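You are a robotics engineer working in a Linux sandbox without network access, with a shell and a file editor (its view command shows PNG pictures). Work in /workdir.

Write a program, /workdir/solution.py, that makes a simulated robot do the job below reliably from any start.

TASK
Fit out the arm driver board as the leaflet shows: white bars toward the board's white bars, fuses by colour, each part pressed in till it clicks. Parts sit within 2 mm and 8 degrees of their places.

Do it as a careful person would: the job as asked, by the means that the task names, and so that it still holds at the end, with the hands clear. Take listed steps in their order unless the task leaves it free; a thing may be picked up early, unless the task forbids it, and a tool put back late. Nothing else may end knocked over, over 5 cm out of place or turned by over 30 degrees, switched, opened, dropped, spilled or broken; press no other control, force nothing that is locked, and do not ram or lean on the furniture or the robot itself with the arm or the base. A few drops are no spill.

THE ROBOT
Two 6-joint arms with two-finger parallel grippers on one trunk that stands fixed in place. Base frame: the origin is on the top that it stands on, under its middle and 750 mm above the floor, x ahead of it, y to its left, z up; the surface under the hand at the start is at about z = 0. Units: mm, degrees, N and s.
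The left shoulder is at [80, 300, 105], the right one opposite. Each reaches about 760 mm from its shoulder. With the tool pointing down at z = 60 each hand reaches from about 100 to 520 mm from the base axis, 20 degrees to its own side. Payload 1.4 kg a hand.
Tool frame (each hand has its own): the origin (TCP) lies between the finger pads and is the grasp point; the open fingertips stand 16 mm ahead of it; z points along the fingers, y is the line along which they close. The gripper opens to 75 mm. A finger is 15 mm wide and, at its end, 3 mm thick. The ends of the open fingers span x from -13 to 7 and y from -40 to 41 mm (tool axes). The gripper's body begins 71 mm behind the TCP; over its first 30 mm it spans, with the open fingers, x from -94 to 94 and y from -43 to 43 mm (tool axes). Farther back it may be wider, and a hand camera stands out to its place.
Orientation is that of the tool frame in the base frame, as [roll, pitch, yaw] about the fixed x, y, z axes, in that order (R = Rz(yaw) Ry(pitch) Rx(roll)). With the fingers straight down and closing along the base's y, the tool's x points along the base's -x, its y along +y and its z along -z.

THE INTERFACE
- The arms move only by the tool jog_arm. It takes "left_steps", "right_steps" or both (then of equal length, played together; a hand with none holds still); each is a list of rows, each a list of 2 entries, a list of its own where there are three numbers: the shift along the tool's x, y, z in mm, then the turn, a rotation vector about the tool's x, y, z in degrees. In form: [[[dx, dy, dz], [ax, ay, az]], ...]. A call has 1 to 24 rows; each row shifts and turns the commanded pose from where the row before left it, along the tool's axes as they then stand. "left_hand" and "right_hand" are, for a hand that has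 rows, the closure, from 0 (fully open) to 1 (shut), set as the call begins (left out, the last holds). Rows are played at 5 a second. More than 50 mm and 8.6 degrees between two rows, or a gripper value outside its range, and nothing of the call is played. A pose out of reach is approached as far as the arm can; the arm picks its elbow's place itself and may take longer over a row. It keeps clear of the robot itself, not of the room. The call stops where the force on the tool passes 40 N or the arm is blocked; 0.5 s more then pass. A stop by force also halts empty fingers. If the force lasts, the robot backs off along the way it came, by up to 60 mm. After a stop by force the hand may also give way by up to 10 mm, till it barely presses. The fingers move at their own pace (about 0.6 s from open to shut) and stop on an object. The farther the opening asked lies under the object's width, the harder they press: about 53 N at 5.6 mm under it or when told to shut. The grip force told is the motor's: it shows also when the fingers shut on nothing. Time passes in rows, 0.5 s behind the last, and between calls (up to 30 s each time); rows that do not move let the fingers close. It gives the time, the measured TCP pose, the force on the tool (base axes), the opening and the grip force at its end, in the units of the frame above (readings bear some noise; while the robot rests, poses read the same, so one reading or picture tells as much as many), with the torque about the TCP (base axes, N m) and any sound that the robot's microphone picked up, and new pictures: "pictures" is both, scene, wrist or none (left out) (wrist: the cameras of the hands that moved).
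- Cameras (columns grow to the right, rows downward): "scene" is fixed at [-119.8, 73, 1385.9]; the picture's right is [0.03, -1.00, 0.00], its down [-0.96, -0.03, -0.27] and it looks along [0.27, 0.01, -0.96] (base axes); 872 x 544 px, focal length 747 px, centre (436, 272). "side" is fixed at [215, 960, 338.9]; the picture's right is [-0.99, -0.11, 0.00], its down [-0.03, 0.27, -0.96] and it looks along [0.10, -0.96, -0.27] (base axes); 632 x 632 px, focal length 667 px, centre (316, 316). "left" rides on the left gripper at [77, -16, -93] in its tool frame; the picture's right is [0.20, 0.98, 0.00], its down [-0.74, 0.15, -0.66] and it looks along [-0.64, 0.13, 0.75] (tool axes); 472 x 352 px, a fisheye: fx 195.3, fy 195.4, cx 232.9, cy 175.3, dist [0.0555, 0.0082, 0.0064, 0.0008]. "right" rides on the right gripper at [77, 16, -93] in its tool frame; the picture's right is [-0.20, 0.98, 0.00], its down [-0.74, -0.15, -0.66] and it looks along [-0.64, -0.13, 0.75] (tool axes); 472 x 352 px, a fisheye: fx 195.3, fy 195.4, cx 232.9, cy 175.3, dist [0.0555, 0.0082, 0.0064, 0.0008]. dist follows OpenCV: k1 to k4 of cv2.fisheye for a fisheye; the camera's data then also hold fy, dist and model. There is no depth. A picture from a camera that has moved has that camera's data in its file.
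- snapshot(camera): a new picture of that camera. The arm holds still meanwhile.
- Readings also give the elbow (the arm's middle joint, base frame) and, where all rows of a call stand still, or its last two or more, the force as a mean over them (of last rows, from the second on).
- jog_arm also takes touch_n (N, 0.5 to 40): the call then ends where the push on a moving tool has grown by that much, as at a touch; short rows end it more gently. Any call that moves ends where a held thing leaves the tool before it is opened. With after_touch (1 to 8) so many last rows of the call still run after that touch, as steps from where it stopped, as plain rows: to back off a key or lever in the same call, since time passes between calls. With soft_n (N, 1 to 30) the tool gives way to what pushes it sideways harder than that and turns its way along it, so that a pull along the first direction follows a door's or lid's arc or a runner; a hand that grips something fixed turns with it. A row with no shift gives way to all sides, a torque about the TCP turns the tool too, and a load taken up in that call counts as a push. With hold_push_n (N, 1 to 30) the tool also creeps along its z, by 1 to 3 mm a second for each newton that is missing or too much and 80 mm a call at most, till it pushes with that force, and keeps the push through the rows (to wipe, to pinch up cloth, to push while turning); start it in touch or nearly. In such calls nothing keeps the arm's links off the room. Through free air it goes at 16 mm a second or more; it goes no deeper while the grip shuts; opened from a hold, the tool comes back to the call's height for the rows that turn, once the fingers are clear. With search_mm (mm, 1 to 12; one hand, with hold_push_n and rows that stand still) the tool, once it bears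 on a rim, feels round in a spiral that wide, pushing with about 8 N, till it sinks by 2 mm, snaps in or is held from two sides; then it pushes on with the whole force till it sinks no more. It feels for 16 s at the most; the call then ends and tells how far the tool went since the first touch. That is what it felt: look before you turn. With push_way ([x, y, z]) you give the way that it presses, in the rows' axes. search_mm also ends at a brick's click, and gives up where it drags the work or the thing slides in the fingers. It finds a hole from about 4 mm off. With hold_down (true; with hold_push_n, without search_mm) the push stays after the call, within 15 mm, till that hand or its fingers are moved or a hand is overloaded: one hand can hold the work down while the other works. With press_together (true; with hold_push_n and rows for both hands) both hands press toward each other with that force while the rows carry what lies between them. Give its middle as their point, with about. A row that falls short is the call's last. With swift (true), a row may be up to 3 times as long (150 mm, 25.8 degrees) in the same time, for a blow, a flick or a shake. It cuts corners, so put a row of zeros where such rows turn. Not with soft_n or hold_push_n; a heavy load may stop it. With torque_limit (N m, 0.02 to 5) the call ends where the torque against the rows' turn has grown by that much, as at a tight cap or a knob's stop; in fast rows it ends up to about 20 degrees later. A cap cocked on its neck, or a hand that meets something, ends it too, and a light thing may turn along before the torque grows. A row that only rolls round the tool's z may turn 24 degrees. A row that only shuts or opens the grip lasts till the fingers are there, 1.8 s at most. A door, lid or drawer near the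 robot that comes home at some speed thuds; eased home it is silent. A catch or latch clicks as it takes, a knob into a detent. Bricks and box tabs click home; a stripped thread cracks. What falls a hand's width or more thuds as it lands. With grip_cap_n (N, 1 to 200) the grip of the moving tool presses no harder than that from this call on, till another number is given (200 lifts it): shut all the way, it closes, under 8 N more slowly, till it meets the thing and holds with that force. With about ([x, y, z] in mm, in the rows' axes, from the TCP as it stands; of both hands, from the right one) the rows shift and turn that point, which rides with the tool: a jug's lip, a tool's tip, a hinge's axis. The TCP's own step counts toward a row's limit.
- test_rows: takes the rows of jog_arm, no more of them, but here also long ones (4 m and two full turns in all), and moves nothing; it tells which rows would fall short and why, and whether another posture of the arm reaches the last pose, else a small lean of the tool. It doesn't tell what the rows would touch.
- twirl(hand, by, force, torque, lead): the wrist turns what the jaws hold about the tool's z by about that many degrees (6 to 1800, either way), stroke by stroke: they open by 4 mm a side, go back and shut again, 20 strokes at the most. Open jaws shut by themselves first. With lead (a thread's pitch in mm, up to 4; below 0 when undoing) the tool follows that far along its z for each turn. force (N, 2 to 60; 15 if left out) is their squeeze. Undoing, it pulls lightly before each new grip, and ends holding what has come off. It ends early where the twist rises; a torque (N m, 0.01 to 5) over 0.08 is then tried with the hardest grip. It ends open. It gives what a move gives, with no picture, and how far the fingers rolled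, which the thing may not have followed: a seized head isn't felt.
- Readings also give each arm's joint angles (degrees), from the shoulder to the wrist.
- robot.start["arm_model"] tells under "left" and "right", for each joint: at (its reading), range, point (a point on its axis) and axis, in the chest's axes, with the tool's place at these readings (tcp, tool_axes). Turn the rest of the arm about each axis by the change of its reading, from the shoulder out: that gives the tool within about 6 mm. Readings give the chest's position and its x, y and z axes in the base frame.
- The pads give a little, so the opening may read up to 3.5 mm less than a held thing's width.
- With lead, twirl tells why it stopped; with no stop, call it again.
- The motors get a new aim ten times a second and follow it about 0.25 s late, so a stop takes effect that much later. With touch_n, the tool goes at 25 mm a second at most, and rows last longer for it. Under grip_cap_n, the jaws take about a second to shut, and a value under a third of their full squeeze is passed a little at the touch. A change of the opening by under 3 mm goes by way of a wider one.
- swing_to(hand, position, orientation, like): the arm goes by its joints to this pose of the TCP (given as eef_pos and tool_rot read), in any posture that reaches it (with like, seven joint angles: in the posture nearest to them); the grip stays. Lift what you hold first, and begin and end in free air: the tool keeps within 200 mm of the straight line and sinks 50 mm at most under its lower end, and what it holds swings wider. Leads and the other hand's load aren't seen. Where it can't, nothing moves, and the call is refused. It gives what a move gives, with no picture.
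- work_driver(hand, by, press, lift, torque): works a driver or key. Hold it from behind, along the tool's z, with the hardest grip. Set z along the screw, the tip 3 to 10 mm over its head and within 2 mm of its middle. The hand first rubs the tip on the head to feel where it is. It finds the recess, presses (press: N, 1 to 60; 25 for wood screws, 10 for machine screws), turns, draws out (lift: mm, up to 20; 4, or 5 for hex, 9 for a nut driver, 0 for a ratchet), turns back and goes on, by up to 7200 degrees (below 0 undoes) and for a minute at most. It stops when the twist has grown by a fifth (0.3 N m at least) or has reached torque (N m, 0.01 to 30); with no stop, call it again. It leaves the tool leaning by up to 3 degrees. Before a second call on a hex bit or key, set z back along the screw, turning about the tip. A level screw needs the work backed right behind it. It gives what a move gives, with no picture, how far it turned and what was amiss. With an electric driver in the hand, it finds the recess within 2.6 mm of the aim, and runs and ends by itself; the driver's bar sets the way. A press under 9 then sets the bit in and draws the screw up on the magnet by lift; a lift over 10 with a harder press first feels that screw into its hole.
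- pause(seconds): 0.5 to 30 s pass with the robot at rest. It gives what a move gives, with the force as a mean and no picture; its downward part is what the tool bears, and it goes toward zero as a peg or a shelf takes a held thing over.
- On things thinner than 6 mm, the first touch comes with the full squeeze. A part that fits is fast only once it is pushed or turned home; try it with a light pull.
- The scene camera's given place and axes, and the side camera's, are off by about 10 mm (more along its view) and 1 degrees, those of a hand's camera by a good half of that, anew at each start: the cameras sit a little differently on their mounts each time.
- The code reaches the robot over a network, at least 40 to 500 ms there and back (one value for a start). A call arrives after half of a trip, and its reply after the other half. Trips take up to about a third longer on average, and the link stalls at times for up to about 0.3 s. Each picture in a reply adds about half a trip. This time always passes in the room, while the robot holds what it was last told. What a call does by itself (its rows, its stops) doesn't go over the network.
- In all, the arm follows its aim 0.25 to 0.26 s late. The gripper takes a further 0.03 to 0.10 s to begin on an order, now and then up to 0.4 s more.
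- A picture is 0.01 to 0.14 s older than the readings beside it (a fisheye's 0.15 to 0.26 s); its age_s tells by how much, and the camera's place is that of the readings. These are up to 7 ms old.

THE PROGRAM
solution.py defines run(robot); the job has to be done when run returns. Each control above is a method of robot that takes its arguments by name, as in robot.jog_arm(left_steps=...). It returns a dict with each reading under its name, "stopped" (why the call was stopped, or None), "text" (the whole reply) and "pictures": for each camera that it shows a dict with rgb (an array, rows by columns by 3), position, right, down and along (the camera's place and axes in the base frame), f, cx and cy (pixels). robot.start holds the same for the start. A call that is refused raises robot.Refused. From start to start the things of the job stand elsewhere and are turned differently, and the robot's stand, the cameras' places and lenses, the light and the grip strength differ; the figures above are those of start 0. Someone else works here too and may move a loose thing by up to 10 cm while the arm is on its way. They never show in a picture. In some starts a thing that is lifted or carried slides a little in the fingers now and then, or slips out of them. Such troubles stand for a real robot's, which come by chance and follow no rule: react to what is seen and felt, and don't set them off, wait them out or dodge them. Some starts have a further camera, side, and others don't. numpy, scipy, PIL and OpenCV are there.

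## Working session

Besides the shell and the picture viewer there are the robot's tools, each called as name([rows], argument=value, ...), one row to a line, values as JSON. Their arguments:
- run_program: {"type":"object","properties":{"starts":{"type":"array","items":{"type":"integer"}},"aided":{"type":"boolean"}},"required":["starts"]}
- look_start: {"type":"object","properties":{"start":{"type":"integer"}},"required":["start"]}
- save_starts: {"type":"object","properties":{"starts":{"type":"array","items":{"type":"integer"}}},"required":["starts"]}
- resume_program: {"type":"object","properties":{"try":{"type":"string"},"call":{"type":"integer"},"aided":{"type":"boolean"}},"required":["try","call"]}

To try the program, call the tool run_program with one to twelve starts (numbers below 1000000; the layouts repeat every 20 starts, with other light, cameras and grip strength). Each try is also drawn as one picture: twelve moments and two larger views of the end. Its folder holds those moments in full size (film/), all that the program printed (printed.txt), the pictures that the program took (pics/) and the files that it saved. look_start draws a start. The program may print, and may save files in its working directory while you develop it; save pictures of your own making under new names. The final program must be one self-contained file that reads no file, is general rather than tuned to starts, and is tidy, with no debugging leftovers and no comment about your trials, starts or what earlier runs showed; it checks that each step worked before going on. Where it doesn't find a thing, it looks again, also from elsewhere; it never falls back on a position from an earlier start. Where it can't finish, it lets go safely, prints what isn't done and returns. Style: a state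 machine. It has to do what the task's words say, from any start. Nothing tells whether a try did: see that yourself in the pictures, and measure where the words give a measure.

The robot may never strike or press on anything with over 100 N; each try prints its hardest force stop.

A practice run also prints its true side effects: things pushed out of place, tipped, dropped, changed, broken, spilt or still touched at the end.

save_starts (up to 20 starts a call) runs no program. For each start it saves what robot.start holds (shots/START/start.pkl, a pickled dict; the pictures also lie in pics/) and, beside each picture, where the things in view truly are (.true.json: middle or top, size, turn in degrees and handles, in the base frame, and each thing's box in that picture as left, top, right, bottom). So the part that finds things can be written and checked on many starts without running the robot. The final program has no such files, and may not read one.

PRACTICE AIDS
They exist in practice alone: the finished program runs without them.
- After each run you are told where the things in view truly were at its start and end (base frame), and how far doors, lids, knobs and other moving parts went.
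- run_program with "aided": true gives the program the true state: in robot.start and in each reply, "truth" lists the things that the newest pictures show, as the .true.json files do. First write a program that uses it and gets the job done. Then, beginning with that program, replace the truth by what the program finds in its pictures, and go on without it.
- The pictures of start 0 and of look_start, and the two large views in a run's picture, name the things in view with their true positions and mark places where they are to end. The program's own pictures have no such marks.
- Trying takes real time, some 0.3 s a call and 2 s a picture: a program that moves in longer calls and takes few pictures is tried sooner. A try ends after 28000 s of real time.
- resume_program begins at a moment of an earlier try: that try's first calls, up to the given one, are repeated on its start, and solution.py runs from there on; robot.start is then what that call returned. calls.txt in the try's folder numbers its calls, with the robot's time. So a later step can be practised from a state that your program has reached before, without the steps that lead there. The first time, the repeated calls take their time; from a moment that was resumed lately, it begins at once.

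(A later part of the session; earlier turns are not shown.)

```bash
cd /workdir; grep -n "relay" runs/022_start15/dev.txt | head -5; awk '/decide relay/{f=1} f' runs/022_start15/dev.txt | cut -c1-190 | head -120
```

```text
3:     relay [ 356.94 -337.85   20.08] 198
4:     relay [ 401.66 -231.82   20.04] 170
55:     relay [ 357.01 -338.57   19.96] 153
58:     relay [ 401.61 -232.18   19.99] 133
276:     relay [ 386.18 -229.58   19.99] 133
[400 1200s cpu 200 real 2338,283M] decide relay
   plan 4.3 hand[171.  39. 153.] | r w22 g12 c0.4 p[ 0.  8. 10.] z[ 0.  -1.   0.3] | l w16 g7 c0.8 p[-4.  0. 40.] z[ 0.3  0.  -1. ]
[400 1200s cpu 201 real 2339,284M] pick relay
   401 hover d[-0.62 -0.56 -0.04  0.39 -0.08  1.52] ag 0.52 ex 415
      trim [-0.24  0.66 -0.  ]
   404 at d[-0.04 -0.79 -0.55  0.02 -0.26  0.1 ]
   405 grip gap 22.0 of 22.5
   406 held d[-0.37  0.3   0.5   1.05  0.1  -0.65] ag 0.47 ex 339
[406 1214s cpu 201 real 2357,284M] route relay
   plan 3.8 hand[200. -21. 203.] | r w22 g0 c0.0 p[0. 9. 9.] z[ 0.  -1.   0.3] | l w16 g7 c0.8 p[-4.  0. 40.] z[ 0.3  0.  -1. ]
[406 1214s cpu 202 real 2357,284M] hand_over relay
   407 held d[ 0.06  0.85 -0.75  1.02  0.34 -0.11] ag 0.78 ex 403
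   409 offered d[-0.07 -1.72  0.38 -2.31  1.6   0.95] ag 0.89 ex 904
   410 offered d[ 0.61  0.84  0.16  0.51 -1.22 -0.85] ag 0.83 ex 828
      trim [ 5.55  0.64 -2.21]
      trim [-1.2   1.45 -0.68]
      trim [-2.35  1.59 -0.35]
      trim [-1.09  0.86 -0.39]
      trim [-0.75 -0.11 -0.28]
   417 at d[ 3.9  -0.88  1.02  1.22  0.68 -0.68]
   418 grip gap 14.9 of 15.5
   421 held d[-0.12  0.65 -1.28  0.35  0.63  0.33] ag 0.72 ex 611
[421 1248s cpu 202 real 2411,284M] route relay
   plan 0.4 seat[43. -6.] | l w16 g0 c0.0 p[-8. -0. 40.] z[ 0.3 -0.  -1. ] | l w16 g7 c0.4 p[-8. -0. 40.] z[ 0.3 -0.  -1. ]
[421 1248s cpu 203 real 2412,284M] insert relay
   424 board d[-0.14  0.34 -0.2  -0.11 -0.14 -0.1 ] ag 0.71 ex 7457
   424 held d[-0.43 -0.3   0.06 -0.04  0.48  0.27] ag 0.63 ex 530
[424 1259s cpu 204 real 2429,307M] post_watcher relay
   425 lookout 334, best 1.88, at [   9.14 -180.88  119.23]
[425 1264s cpu 204 real 2436,307M] approach relay
[426 1265s cpu 204 real 2440,307M] align relay
   426 board d[-0.06 -0.01 -0.21  0.27 -0.11  0.38] ag 0.70 ex 7193
   427 pinned d[ 1.26  1.23  0.49 -1.19 -0.07 -0.55] ag 0.72 ex 6164
   427 held d[-0.2  -0.14  0.84 -0.08 -1.26 -0.3 ] ag 0.60 ex 359
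   427 offset [ 2.19 -0.07 17.41 -0.02 -2.17 -0.33]
      trim [0.09 1.14 0.25]
      trim [0.07 2.11 0.51]
      trim [0.2  0.65 0.56]
      trim [0.33 0.54 0.46]
[430 1272s cpu 206 real 2459,271M] press relay
   430 aim [-0. -0.] left [0.33 0.54 0.46]
   431 push offset [-0.31 -1.91  5.85 -1.35 -0.48 -0.53] force [-0.9, 1.4, 22.5]
   431 board d[-2.09 -2.03 -2.84 -0.71  0.56 -0.05] ag 0.69 ex 7222
   431 held d[-0.29 -0.08 -0.31 -0.2   1.   -0.17] ag 0.56 ex 420
   431 offset [ 1.25 -0.24  8.74 -0.84 -0.03 -0.66]
   ** 432 it did not click
[433 1282s cpu 207 real 2488,259M] align relay
   433 board d[-0.41 -0.16  1.34 -0.2   0.03  0.16] ag 0.69 ex 7313
   434 pinned d[ 1.86  0.93 -1.05 -1.08 -0.13 -0.69] ag 0.71 ex 5884
   434 held d[-0.48 -0.06  0.3  -0.15  0.18  0.19] ag 0.57 ex 363
   434 offset [-0.53 -0.22 10.95 -1.01  0.35 -0.41]
      trim [-0.82  0.08  0.32]
      trim [-2.79  0.14  0.27]
      trim [-2.73 -0.26  0.3 ]
      trim [-2.53 -0.04  0.28]
      trim [-1.4   0.25  0.3 ]
      trim [-0.82  0.52  0.36]
      trim [0.08 0.18 0.25]
[441 1295s cpu 209 real 2521,270M] press relay
   441 aim [-0.3 -0. ] left [0.08 0.18 0.25]
   442 push offset [-0.86 -0.81  4.24 -1.9   1.46 -0.27] force [-0.2, 0.2, 21.1]
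   442 board d[-2.15 -1.89 -4.37 -0.5   0.61 -0.09] ag 0.68 ex 7062
   442 held d[-0.04 -0.07 -0.28 -0.14  0.66 -0.44] ag 0.56 ex 444 | slid d[ 0.36 -0.09 -0.31 -0.55  0.14 -1.04] ex 473
   442 offset [ 0.97  0.84  8.76 -1.54  1.51 -0.64]
   ** 443 it did not click
[444 1304s cpu 211 real 2548,245M] align relay
   444 board d[-0.4   0.91  0.2  -0.03 -0.01  0.04] ag 0.69 ex 7267
   445 pinned d[ 2.41  0.19 -1.35 -1.08 -0.17 -0.8 ] ag 0.71 ex 5775
   445 held d[-0.23 -0.02  0.5   0.37 -0.65 -0.27] ag 0.57 ex 374
   445 offset [ 1.05  1.16 10.67 -1.15  0.74 -0.87]
      trim [2.83 0.34 0.76]
      trim [-1.51  0.42  0.85]
      trim [-2.85  0.25  0.79]
      trim [0.47 0.37 0.74]
[449 1313s cpu 212 real 2568,270M] press relay
   449 aim [-0.6 -0. ] left [0.47 0.37 0.74]
   450 push offset [ 0.77 -0.31  4.79 -2.15  2.05 -0.85] force [-2.3, 3.2, 20.7]
   450 board d[-0.83 -2.26 -4.21 -0.38  0.46 -0.14] ag 0.69 ex 7120
   450 held d[-0.02 -0.07 -0.33 -0.17  0.68 -0.09] ag 0.60 ex 450
   450 offset [ 1.37  1.8   9.01 -1.94  2.28 -0.81]
   ** 451 it did not click
[452 1323s cpu 214 real 2591,245M] align relay
   452 board d[-0.09 -0.37 -0.93 -0.07  0.11  0.01] ag 0.69 ex 6995
   453 pinned d[ 2.65  0.43 -0.21 -1.13 -0.24 -0.8 ] ag 0.70 ex 5502
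   453 held d[ 0.36  0.06  0.1   0.17 -0.7  -0.08] ag 0.63 ex 351
   453 offset [ 3.98  3.54 12.13 -1.47  1.1  -0.85]
      trim [ 6.5  -0.31  0.81]
      trim [-1.22  0.01  0.45]
      trim [-2.39 -0.02  0.37]
      trim [-1.97 -0.11  0.35]
      trim [-1.08 -0.39  0.35]
      trim [-2.1  -0.27  0.29]
      trim [-2.07  0.06  0.27]
      trim [-2.87 -0.47  0.12]
[462 1338s cpu 215 real 2621,270M] press relay
   462 aim [-0.6 -0.3] left [ 0.87 -0.56  0.1 ]
   463 push offset [ 1.12  0.61  5.96 -2.96  3.05 -0.19] force [-1.8, 3.4, 21.3]
   463 board d[-0.67 -0.45 -2.95 -0.04  0.38 -0.65] ag 0.69 ex 6935
   463 held d[-0.08 -0.08 -0.2  -0.31  0.57  0.03] ag 0.62 ex 499
   463 offset [ 1.56  1.45  9.01 -3.24  3.23  0.46]
   ** 464 it did not click
[465 1348s cpu 217 real 2649,245M] align relay
   465 board d[ 0.15  0.81  0.46  0.18  0.11 -0.59] ag 0.69 ex 6908
   466 pinned d[ 2.59 -0.05 -0.79 -1.23 -0.42 -0.28] ag 0.71 ex 5520
   466 held d[-0.05 -0.03  0.17 -0.1  -0.32  0.68] ag 0.62 ex 394
   466 offset [ 4.83  3.89 12.82 -2.9   2.2   1.16]
[467 1351s cpu 218 real 2659,271M] approach relay
[468 1353s cpu 218 real 2664,271M] align relay
   468 board d[ 2.09 -1.11 -0.54  0.1  -0.21  0.17] ag 0.69 ex 7000
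   469 pinned d[ 0.58  0.91  0.3  -1.54 -0.07 -0.43] ag 0.69 ex 5515
   469 held d[ 0.37  0.07  0.27  0.25 -1.05  0.02] ag 0.58 ex 364
   469 offset [ 2.65  5.4  15.23  0.64 -1.76  0.2 ]
[470 1356s cpu 219 real 2675,271M] approach relay
[471 1358s cpu 219 real 2680,271M] align relay
   471 board d[-1.31 -0.04 -0.18  0.08  0.27 -0.28] ag 0.69 ex 7145
   472 pinned d[ 1.81  0.94  0.42 -1.64 -0.31 -0.09] ag 0.70 ex 5493
   472 held d[-0.09 -0.01 -0.32 -0.08  0.7  -0.44] ag 0.56 ex 409
   472 offset [ 1.7   1.35 12.95  0.25 -0.13  0.44]
      trim [ 1.91 -0.34 -0.44]
      trim [ 0.44  0.07 -0.35]
```

```bash
cd /workdir; cat src/d_arm.py
```

```text
# --------------------------------------------------------------- calibration

@dataclass
class Sight:
    """A landmark's pose in a hand camera, with the weight of each direction."""
    side: str
    q: np.ndarray
    way: np.ndarray
    name: str
    place: int
    seen: np.ndarray
    whiten: np.ndarray


class Calibration:
    """Where the hand cameras truly are, learnt from the sight of things that lie flat on the table.

    An arm's errors are its foot's pose, joint offsets, the camera's mount, play and sag under load.
    """

    SIGMA = np.r_[spread((12, 12, 8), (1.2, 1.2, 2)), DEG * np.array([1, 1.5, 2, 3, 2, 3]), spread(6, 0.6),
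                  np.full(6, 0.06 * DEG), DEG * np.array([0.01, 0.06, 0.06, 0.3, 0.3, 0.01])]
    WOBBLE, ROAM, SURPRISE = spread(0.55, 0.18), np.array([300, 300, 1.0]), 55

    def __init__(self, mounts):
        self.mounts = mounts
        self.errors = {side: np.zeros(30) for side in SIDES}
        self.places, self.sights = np.zeros((0, 3)), []

    @staticmethod
    def joint_errors(errors, way, load):
        play = DEG * np.array([0.12, 0.03, 0, 0.11, 0.14, 0.24]) + errors[..., 18:24]
        sag = DEG * np.array([0, 0.05, 0.05, 0.2, 0, 0]) + errors[..., 24:30]
        lean = DEG * np.array([0, 0, 0, 0.14, 0.14, 0])
        return errors[..., 6:12] - play * way + sag * load + lean * np.tanh(load / 0.1)

    @staticmethod
    def foot(side, errors):
        return pose(p=ARM_FOOT[side]) @ exp6(errors[..., :6]) @ inv(pose(p=ARM_FOOT[side]))

    def camera(self, side, q, way=0.0, errors=None):
        """True pose of a camera at joint readings q, reached by moving each joint the given way."""
        errors = self.errors[side] if errors is None else errors
        flange = forward(side, q + self.joint_errors(errors, way, gravity_load(q)))
        return self.foot(side, errors) @ flange @ self.mounts[side] @ exp6(errors[..., 12:18])

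    def readings(self, side, camera, way=0.0):
        """The inverse of camera(), with the margin to the end of the joints' range."""
        errors = self.errors[side]
        flange = inv(self.foot(side, errors)) @ camera @ inv(self.mounts[side] @ exp6(errors[12:18]))
        true, margin = inverse(side, flange)
        q = true - self.joint_errors(errors, way, gravity_load(true))
        return q, np.minimum(margin, inverse(side, forward(side, q))[1])

    def place(self, name):
        """Where a landmark was last seen."""
        sights = [sight for sight in self.sights if sight.name == name]
        return flat_pose(*self.places[sights[-1].place]) if sights else None

    def add(self, view, name, match):
        """Notes that a view shows a landmark as matched."""
        covariance = 4 * np.linalg.inv(match.information + np.diag(spread(50, 20) ** -2)) + np.diag(self.WOBBLE ** 2)
        places = [sight.place for sight in self.sights if sight.name == name]
        if not places:
            places, self.places = [len(self.places)], np.vstack([self.places, (*match.T[:2, 3], yaw_of(match.T))])
        self.sights.append(Sight(view.side, view.q, view.way, name, places[-1], inv(view.T) @ match.T,
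                                 np.linalg.cholesky(np.linalg.inv(covariance)).T))

    def linearise(self):
        """Misfits of all sights and their slopes by all unknowns, both in standard deviations."""
        rest, slopes = np.zeros((len(self.sights), 6)), np.zeros((len(self.sights), 6, 60 + self.places.size))
        nudges = np.vstack([np.zeros(33), np.diag(np.r_[self.SIGMA, self.ROAM]) * 1e-3])[:, None]
        for k, side in enumerate(SIDES):
            rows = [i for i, sight in enumerate(self.sights) if sight.side == side]
            if rows:
                _, q, way, _, place, seen, whiten = map(np.array, zip(*(vars(self.sights[i]).values() for i in rows)))
                cameras = self.camera(side, q, way, self.errors[side] + nudges[..., :30])
                places = flat_pose(*np.moveaxis(self.places[place] + nudges[..., 30:], -1, 0))
                misfits = np.einsum("nij,knj->nik", whiten, log6(inv(places) @ cameras @ seen))
                for i, index, misfit in zip(rows, place, misfits):
                    columns = np.r_[30 * k + np.arange(30), 60 + 3 * index + np.arange(3)]
                    rest[i], slopes[i][:, columns] = misfit[:, 0], (misfit[:, 1:] - misfit[:, :1]) * 1e3
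        return rest, slopes

    def adjust(self):
        """Least squares.  Returns the misfits that are left, their slopes, and the covariance of the unknowns."""
        for _ in range(6):
            rest, slopes = self.linearise()
            flat = slopes.reshape(rest.size, -1)
            covariance = np.linalg.inv(flat.T @ flat + np.eye(flat.shape[1]))
            prior = np.r_[self.errors["left"] / self.SIGMA, self.errors["right"] / self.SIGMA, np.zeros(self.places.size)]
            move = -covariance @ (flat.T @ rest.ravel() + prior)
            for k, side in enumerate(SIDES):
                self.errors[side] = self.errors[side] + move[30 * k:30 * k + 30] * self.SIGMA
            self.places = self.places + move[60:].reshape(-1, 3) * self.ROAM
            if abs(slopes @ move).max() < 1:
                break
        return rest + slopes @ move, slopes, covariance

    def solve(self):
        """Adjusts errors and places to the sights.

        Where it explains much, a landmark is taken to have been moved between two sights, or a sight to be wrong.
        """
        while self.sights:
            rest, slopes, covariance = self.adjust()
            wrong = [r @ np.linalg.solve(1.001 * np.eye(6) - J @ covariance @ J.T, r) for r, J in zip(rest, slopes)]
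            moved = np.zeros(len(self.sights))
            for index in range(len(self.places)):
                own, pull, cross = np.s_[60 + 3 * index:63 + 3 * index], np.zeros(3), np.zeros((3, len(covariance)))
                for i in [i for i, sight in enumerate(self.sights) if sight.place == index][:0:-1]:
                    pull, cross = pull + slopes[i][:, own].T @ rest[i], cross + slopes[i][:, own].T @ slopes[i]
                    moved[i] = pull @ np.linalg.solve(cross[:, own] + np.eye(3) - cross @ covariance @ cross.T, pull)
            if max(moved.max(), max(wrong)) < self.SURPRISE:
                return
            if moved.max() > 0.85 * max(wrong):
                index = self.sights[moved.argmax()].place
                self.places = np.vstack([self.places, self.places[index]])
                for sight in self.sights[moved.argmax():]:
                    if sight.place == index:
                        sight.place = len(self.places) - 1
            else:
                del self.sights[np.argmax(wrong)]


class Lag:
    """How far each joint comes to rest short of its command, by load and direction; a Kalman filter."""

    NOISE = DEG * np.array([0.11, 0.16, 0.25, 0.2, 0.12, 0.14])

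    def __init__(self):
        self.state = DEG * np.array([(0, 0, 0.35, 0, 0, 0), (0, 0, 0.1, 0.13, 0, 0), (-0.45, 0, 0.3, 0.12, 0, 0),
                                     (0.2, 0, 0.35, 0.4, 0, 0), (0, 0, 0.5, 0.6, 0, 0), (0, 0, 0.65, 0, 0, 0)])
        self.covariance = np.tile(np.diag((DEG * np.array([0.3, 0.08, 0.2, 0.06, 0.1, 0.1])) ** 2), (6, 1, 1))

    @staticmethod
    def features(q, way):
        load = gravity_load(q)
        return np.stack([np.ones_like(load), load, way, way * abs(load), way > 0, way < 0], -1)

    def expect(self, q, way):
        return (self.features(q, way) * self.state).sum(-1)

    def idle(self, q):
        """The lag at which a joint is farthest from slipping either way."""
        return (self.expect(q, np.ones(6)) + self.expect(q, -np.ones(6))) / 2

    def learn(self, q, way, lag, slid, travel):
        """Takes in the lag of the joints that were sliding at the end of a free move."""
        keep = np.exp(-travel / (25 * DEG))
        fade = np.diag([1, 1, 1, 1, keep, keep])
        self.state = self.state @ fade
        self.covariance = fade @ self.covariance @ fade + (np.eye(6) - fade ** 2) * (0.12 * DEG) ** 2
        features = self.features(q, way)
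        for j in np.flatnonzero(slid):
            spreads = self.covariance[j] @ features[j]
            gain = spreads / (features[j] @ spreads + self.NOISE[j] ** 2)
            self.state[j] += gain * np.clip(lag[j] - features[j] @ self.state[j], -DEG, DEG)
            self.covariance[j] -= np.outer(gain, spreads)


# -------------------------------------------------------------------- motion

class Stopped(Exception):
    """A move ended early, on a force or a block."""


def ramp(start, end, degrees):
    """Joint angles that lead from start to end in steps of about so many degrees, twelve at the most."""
    return np.linspace(start, end, 2 + min(int(abs(end - start).max() / (degrees * DEG)), 11))[1:]


def read_pose(reply, side):
    R = Rotation.from_euler("xyz", reply[side + "_tool_rot"], degrees=True).as_matrix()
    return pose(R, reply[side + "_eef_pos"])


def given_mount(reply, side):
    picture = reply["pictures"][side]
    R = Rotation.from_matrix(np.array([picture["right"], picture["down"], picture["along"]]).T).as_matrix()
    return inv(read_pose(reply, side)) @ pose(R, picture["position"])


class Ear:
    """Tells whether a part has clicked home and not popped out again."""

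    def __init__(self):
        self.clicked = False

    def listen(self, reply):
        heard = str(reply.get("heard", ""))
        if "snap" in heard or "pop" in heard:
            self.clicked = heard.rfind("snap") > heard.rfind("pop")


class Arm:
    """One arm with its hand.  All poses in and out are true ones, by the calibration."""

    OPEN = 75.0
    STIFFNESS = np.array([80, 80, 80, 10, 10, 10])  # of the joints, in N m for each radian

    def __init__(self, robot, side, calibration, ear):
        self.robot, self.side, self.calibration, self.ear = robot, side, calibration, ear
        self.mount, self.measured = calibration.mounts[side], False
        self.lag, self.way, self.push = Lag(), np.zeros(6), np.zeros(6)
        self.note(robot.start)
        self.command, self.load, self.adrift = self.q, np.zeros((0, 3)), True
        self.note_lens()

    def note_lens(self):
        """Marks which pixels show the table, well clear of the open fingers and of the picture's edge."""
        view = self.view()
        self.lens = view.hide(*view.fingers, 8)
        self.lens.valid = cv2.erode(self.lens.valid, np.ones((25, 25)), borderType=cv2.BORDER_CONSTANT, borderValue=0)

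    def note(self, reply):
        self.reply, self.gap = reply, reply[self.side + "_finger_gap"]
        self.q = inverse(self.side, read_pose(reply, self.side))[0]
        self.ear.listen(reply)

    @property
    def T(self):
        return self.tool(self.q, self.way)

    def tool(self, q, way=0.0):
        return self.calibration.camera(self.side, q, way) @ inv(self.mount)

    def joints(self, T, way=0.0):
        return self.calibration.readings(self.side, T @ self.mount, way)

    def resync(self):
        """Gives the arm an absolute command, as the last one is unknown at the start and after a stop.

        Where the robot finds no way to do that, the arm stays adrift till the next time.
        """
        command = self.q + self.lag.idle(self.q)
        T = forward(self.side, command)
        try:
            self.note(self.robot.swing_to(hand=self.side, position=T[:3, 3].tolist(),
                                          orientation=Rotation.from_matrix(T[:3, :3]).as_euler("xyz", True).tolist()))
        except self.robot.Refused:
            return
        self.command, self.push, self.adrift = command, np.zeros(6), bool(self.reply["stopped"])

    def send(self, commands, gap=None, pictures="none", **options):
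        """Plays commanded joint angles as rows of jog_arm."""
        waypoints = [self.command]
        for command in np.clip(commands, JOINT_RANGE[:, 0] + 0.4 * DEG, JOINT_RANGE[:, 1] - 0.4 * DEG):
            waypoints += list(self.arc(waypoints[-1], command, 48, 8.3))
        poses = forward(self.side, np.array(waypoints))
        rows = [[step[:3].tolist(), (step[3:] / DEG).tolist()] for step in log6(inv(poses[:-1]) @ poses[1:])]
        if gap is not None:
            options[self.side + "_hand"] = float(np.clip(1 - gap / self.OPEN, 0, 1))
        for first in range(0, len(rows), 24):
            self.note(self.robot.jog_arm(**{self.side + "_steps": rows[first:first + 24]}, **options,
                                         pictures=pictures if first + 24 >= len(rows) else "none"))
            if self.reply["stopped"] or "out of reach" in self.reply["text"]:
                self.command, self.push, self.adrift = self.q, np.zeros(6), True
                raise Stopped(self.reply["stopped"] or "out of reach")
        self.command = waypoints[-1]

    def follow(self, path, free=True, still=1, lead=0.0, **options):
        """Moves through joint readings, leading each joint by its lag.  Returns a View if one is asked for."""
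        start, turned, pushes = self.q, self.q.copy(), []
        for q in path:
            moving = abs(q - turned) > np.where(np.sign(q - turned) == self.push, 0, 0.06 * DEG)
            self.push = np.where(moving, np.sign(q - turned), self.push)
            turned = np.where(moving, q, turned)
            pushes.append(self.push)
        commands = list(path + lead + self.lag.expect(np.array(path), np.array(pushes)))
        self.send(commands + commands[-1:] * still, **options)
        trail = np.vstack([start, path[:-1]]) if len(path) > 1 else start[None]
        slid = ((self.q - trail) * self.push).max(0) > 0.25 * DEG
        self.way = np.where(slid, self.push, np.clip(self.way + (self.q - start) / (0.15 * DEG), -1, 1))
        if free and not self.adrift:
            self.lag.learn(self.q, self.push, self.command - self.q, slid, abs(self.q - start).max())
        return self.view() if "pictures" in options else None

    def arc(self, start, end, mm=42, degrees=7):
        """Joint angles on the straight way from start to end, no more than a row apart."""
        count = 1
        while True:
            path = np.linspace(start, end, count + 1)
            poses = forward(self.side, path)
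            distance, angle = gap_between(poses[:-1], poses[1:])
            excess = max(distance.max() / mm, angle.max() / (degrees * DEG))
            if excess <= 1:
                return path[1:]
            count = int(count * excess) + 1

    def slide(self, T, step=15.0, **options):
        """Moves the tool along a straight line."""
        start = self.T
        distance, angle = gap_between(start, T)
        count = int(max(distance / step, angle / (6 * DEG))) + 1
        poses = blend(start, T, np.arange(1, count + 1) / count)
        way = np.sign(self.joints(T)[0] - self.joints(start)[0])
        return self.follow(self.joints(poses, way)[0], **options)

    def miss(self, T, point):
        """The turns of shoulder and wrist that would bring a point of the tool to its place and yaw at T."""
        now, joints = self.T, np.eye(6)[[1, 3, 4, 5]]

        def offset(other):
            return np.concatenate([apply(other, [point])[..., 0, :] - apply(now, [point])[0], log6(other @ inv(now))[..., 5:]], -1)

        return np.linalg.solve(offset(self.tool(self.q + 1e-3 * joints, self.way)).T * 1e3, offset(T)) @ joints

    def trim(self, T, point, mm):
        """Sets the wrist so that the shoulder alone will bring the point to its place.

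        The joints stick and slip by chance, so each backs off and comes again till it rests near enough.
        """
        for attempt in range(8):
            turns = self.miss(T, point)
            off = abs(turns) > (np.inf, np.inf, np.inf, mm / 240, mm / 170, 0.8 * DEG) * np.array(1 + 0.15 * attempt)
            dprint("      trim", (turns * (0, 0, 0, 240, 170, 57))[3:]) #DEV
            if not off.any():
                break
            goal, way = self.q + turns, np.where(turns < 0, -1, 1) * off
            back = np.minimum(goal * way - 0.6 * DEG, self.q * way) * way + self.lag.expect(goal, -way)
            commands = [back, back] + [goal + self.lag.expect(goal, way)] * 2
            self.send([np.where(off, command, self.command) for command in commands])
            self.way, self.push = np.where(off, way, self.way), np.where(off, way, self.push)
            self.lag.learn(self.q, way, self.command - self.q, off, 0)

    def give(self, q, point, force):
        """How far each joint gives way when a point of the tool presses with a force."""
        places = apply(self.tool(q + 1e-3 * np.vstack([np.zeros(6), np.eye(6)]), self.way), [point])[:, 0]
        return (places[1:] - places[0]) @ force / self.STIFFNESS

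    def lower(self, angle, point=(0, 0, TIP), force=np.zeros(3), **options):
        """Turns the shoulder alone, which takes the tool along a line that is known exactly, and then presses.

        The other joints idle meanwhile.  For the force they are led by their give, so that the point does not skid.
        """
        q, self.push = self.q + SHOULDER * angle, SHOULDER * (1 if np.any(force) else np.sign(angle))
        rest = self.q + self.lag.idle(self.q)
        goal = q + np.where(self.push, self.lag.expect(q, self.push), self.lag.idle(q))
        commands = [*ramp(self.command, rest, 1.5), *ramp(rest, goal, 1), goal]
        if np.any(force):
            loaded = goal + self.give(q, point, force)
            commands += [*ramp(goal, loaded, 0.7), *[loaded] * (1 + int(np.linalg.norm(force) / 6))]
        self.send(commands, **options)
        self.way = np.where(self.push, self.push, self.way)
        return self.view() if "pictures" in options else None

    def press_on(self, point, force):
        """Adds to the force with which the tool presses."""
        loaded = self.command + self.give(self.q, point, force)
        self.send([*ramp(self.command, loaded, 0.7), *[loaded] * 5])

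    def lever(self, T):
        """How far the fingertips at T are from the shoulder's axis."""
        out = apply(T, [(0, 0, TIP)])[0] - ARM_FOOT[self.side]
        return np.hypot(np.hypot(out[0], out[1]) - 20, out[2] - 105)

    def halt_over(self, T, rise, **options):
        """Goes to where the shoulder alone has some mm left to bring the tool to T."""
        return self.slide(self.tool(self.joints(T)[0] - SHOULDER * rise / self.lever(T)), 12, **options)

    def settle(self, T, point, mm, newtons=0.0):
        """From a halt over T, brings a point of the tool to within some mm of its place, and there presses down."""
        self.trim(T, point, mm)
        for _ in range(3):
            self.lower(self.miss(T, point)[1], point, np.array([0, 0, -newtons]))
            if abs(self.miss(T, point)[1]) * self.lever(T) < 1.2 or newtons:
                break

    def stay(self, rows=1, **options):
        self.send([self.command] * rows, **options)
        return self.view() if "pictures" in options else None

    def view(self):
        """The picture of the last reply, with the gripper's body masked out."""
        view = View(self.reply["pictures"][self.side], self.calibration.camera(self.side, self.q, self.way))
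        view.side, view.q, view.way, view.gap = self.side, self.q, self.way, self.gap
        view.fingers, view.sure = (Model(finger_solids(self.gap)), self.T), self.measured
        return view.hide(palm_model(self.gap), self.T, 3)

    def find_fingers(self, views):
        """Measures the camera's mount from the open fingers, which alone stay sharp in the mean of many views."""
        mean = View(dict(self.reply["pictures"][self.side], rgb=255 * np.mean([v.image for v in views], 0)), self.mount)
        fingers = Model(finger_solids(views[0].gap))
        mean.valid[int(mean.pixels(np.array([(6.0, y, -40.0) for y in (-55, 55)]))[:, 1].min()):] = 0
        patch = Patch(mean, fingers.points, 40, 2)
        light = patch.image.sum(-1)
        dark = np.clip(0.55 - light / np.percentile(light[patch.valid > 0.9], 60), -0.3, 0.3) * patch.valid

        def overlap(T):
            near, label = patch.near.copy(), patch.label.copy()
            patch.cast(fingers, T, near, label, 1)
            return dark.ravel()[patch.cell[label > 0]].sum()

        best = np.eye(4)
        for step in (8, 5, 3, 2, 1):
            best = max((best @ shift(*way) for way in itertools.product((-step, 0, step), repeat=3)), key=overlap)
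        self.mount = inv(fit([mean], fingers, best, spread(4, 0.1), ((2, 5), (1, 10))).T) @ self.mount
        self.measured = True
```

```bash
cd /workdir; grep -n "measure relay" runs/022_start15/dev.txt; grep -n "measure relay" runs/022_start13/dev.txt;  grep -n "measure relay" runs/022_start7/dev.txt; ls runs/022_start15/m | tail -150 | head -40 | tr '\n' ' '; cat tmp/show.py
```

```text
555:   measure relay [ 343.26 -385.74   11.15] ag 0.40 ex 407 col 0.74 tilt 90
556:   measure relay [ 396.72 -280.     12.71] ag 0.18 ex 958 col 0.18 tilt 91
688:   measure relay [ 399.57 -267.55   11.38] ag 0.43 ex 403 col 0.56 tilt 90
990:   measure relay [155.18   5.38   9.1 ] ag 0.39 ex 333 col 0.40 tilt 0
264:   measure relay [ 184.22 -397.89   25.27] ag 0.39 ex 429 col 0.48 tilt 145
335:   measure relay [ 189.83 -392.6    18.59] ag 0.35 ex 79 col 0.71 tilt 9
558:   measure relay [ 348.42 -460.15   11.39] ag 0.50 ex 511 col 0.63 tilt 89
574:   measure relay [164.19   7.19   8.18] ag 0.33 ex 582 col 0.77 tilt 90
589:   measure relay [262.89 243.4   13.24] ag 0.43 ex 539 col 0.78 tilt 90
607:   measure relay [221.2  -61.4    7.86] ag 0.49 ex 443 col 0.36 tilt 90
889:   measure relay [237.31 -12.52   4.99] ag 0.49 ex 300 col 0.56 tilt 89
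402:   measure relay [ 355.87 -533.66   19.68] ag 0.80 ex 652 col 0.32 tilt 1
614:   measure relay [ 338.77 -552.76    6.01] ag 0.44 ex 319 col 0.26 tilt 90
723:   measure relay [ 130.15 -572.11   18.12] ag 0.86 ex 665 col 0.53 tilt 1
822:   measure relay [ 333.25 -546.29   11.72] ag 0.46 ex 400 col 0.60 tilt 91
829:   measure relay [ 333.19 -546.57   11.12] ag 0.52 ex 625 col 0.78 tilt 90
836:   measure relay [ 333.3  -546.15   11.26] ag 0.35 ex 534 col 0.75 tilt 91
843:   measure relay [ 333.15 -546.4    11.99] ag 0.33 ex 475 col 0.66 tilt 91
850:   measure relay [ 332.77 -546.57   11.66] ag 0.42 ex 332 col 0.72 tilt 90
857:   measure relay [ 332.89 -547.31   11.54] ag 0.39 ex 416 col 0.62 tilt 89
864:   measure relay [ 332.92 -546.21   11.5 ] ag 0.40 ex 486 col 0.78 tilt 90
871:   measure relay [ 333.31 -545.84   11.48] ag 0.30 ex 428 col 0.56 tilt 90
878:   measure relay [ 333.19 -545.8    11.73] ag 0.51 ex 348 col 0.68 tilt 91
885:   measure relay [ 332.73 -546.23   11.5 ] ag 0.35 ex 474 col 0.64 tilt 90
892:   measure relay [ 333.88 -546.65   11.78] ag 0.34 ex 599 col 0.73 tilt 90
899:   measure relay [ 333.48 -547.03   11.44] ag 0.55 ex 560 col 0.72 tilt 90
906:   measure relay [ 323.99 -547.82   11.31] ag 0.51 ex 403 col 0.54 tilt 92
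925:   measure relay [288.55 101.06  11.71] ag 0.21 ex 528 col 0.70 tilt 90
931:   measure relay [290.83  91.48  11.52] ag 0.44 ex 380 col 0.43 tilt 90
424_held.png 426_board.png 427_held.png 427_pinned.png 431_board.png 431_held.png 433_board.png 434_held.png 434_pinned.png 442_board.png 442_held.png 444_board.png 445_held.png 445_pinned.png 450_board.png 450_held.png 452_board.png 453_held.png 453_pinned.png 463_board.png 463_held.png 465_board.png 466_held.png 466_pinned.png 468_board.png 469_held.png 469_pinned.png 471_board.png 472_held.png 472_pinned.png 477_pinned.png 478_pinned.png 478_seated.png 483_hover.png 488_held.png 490_held.png 491_offered.png 492_offered.png 506_held.png 509_board.png import sys,glob,cv2,numpy as np
sys.path.insert(0,'/workdir/dev')
# usage: show.py scale cols files...
sc=float(sys.argv[1]); cols=int(sys.argv[2]); ims=[]
for g in sys.argv[3:]:
    crop=None
    if '@' in g: g,c=g.split('@'); crop=list(map(int,c.split(',')))
    for f in sorted(glob.glob(g)):
        im=cv2.imread(f)
        if crop: im=im[crop[1]:crop[3],crop[0]:crop[2]]
        im=cv2.resize(im,None,fx=sc,fy=sc,interpolation=cv2.INTER_CUBIC if sc>1 else cv2.INTER_AREA); cv2.putText(im,f.split('/')[-1][:-4],(2,10),0,.4,(0,255,255)); ims.append(im)
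h=max(i.shape[0] for i in ims); w=max(i.shape[1] for i in ims)
M=np.zeros((h*((len(ims)+cols-1)//cols),w*cols,3),np.uint8)
for j,i in enumerate(ims): M[j//cols*h:j//cols*h+i.shape[0],j%cols*w:j%cols*w+i.shape[1]]=i
cv2.imwrite('/workdir/tmp/s.png',M); print(M.shape)
```

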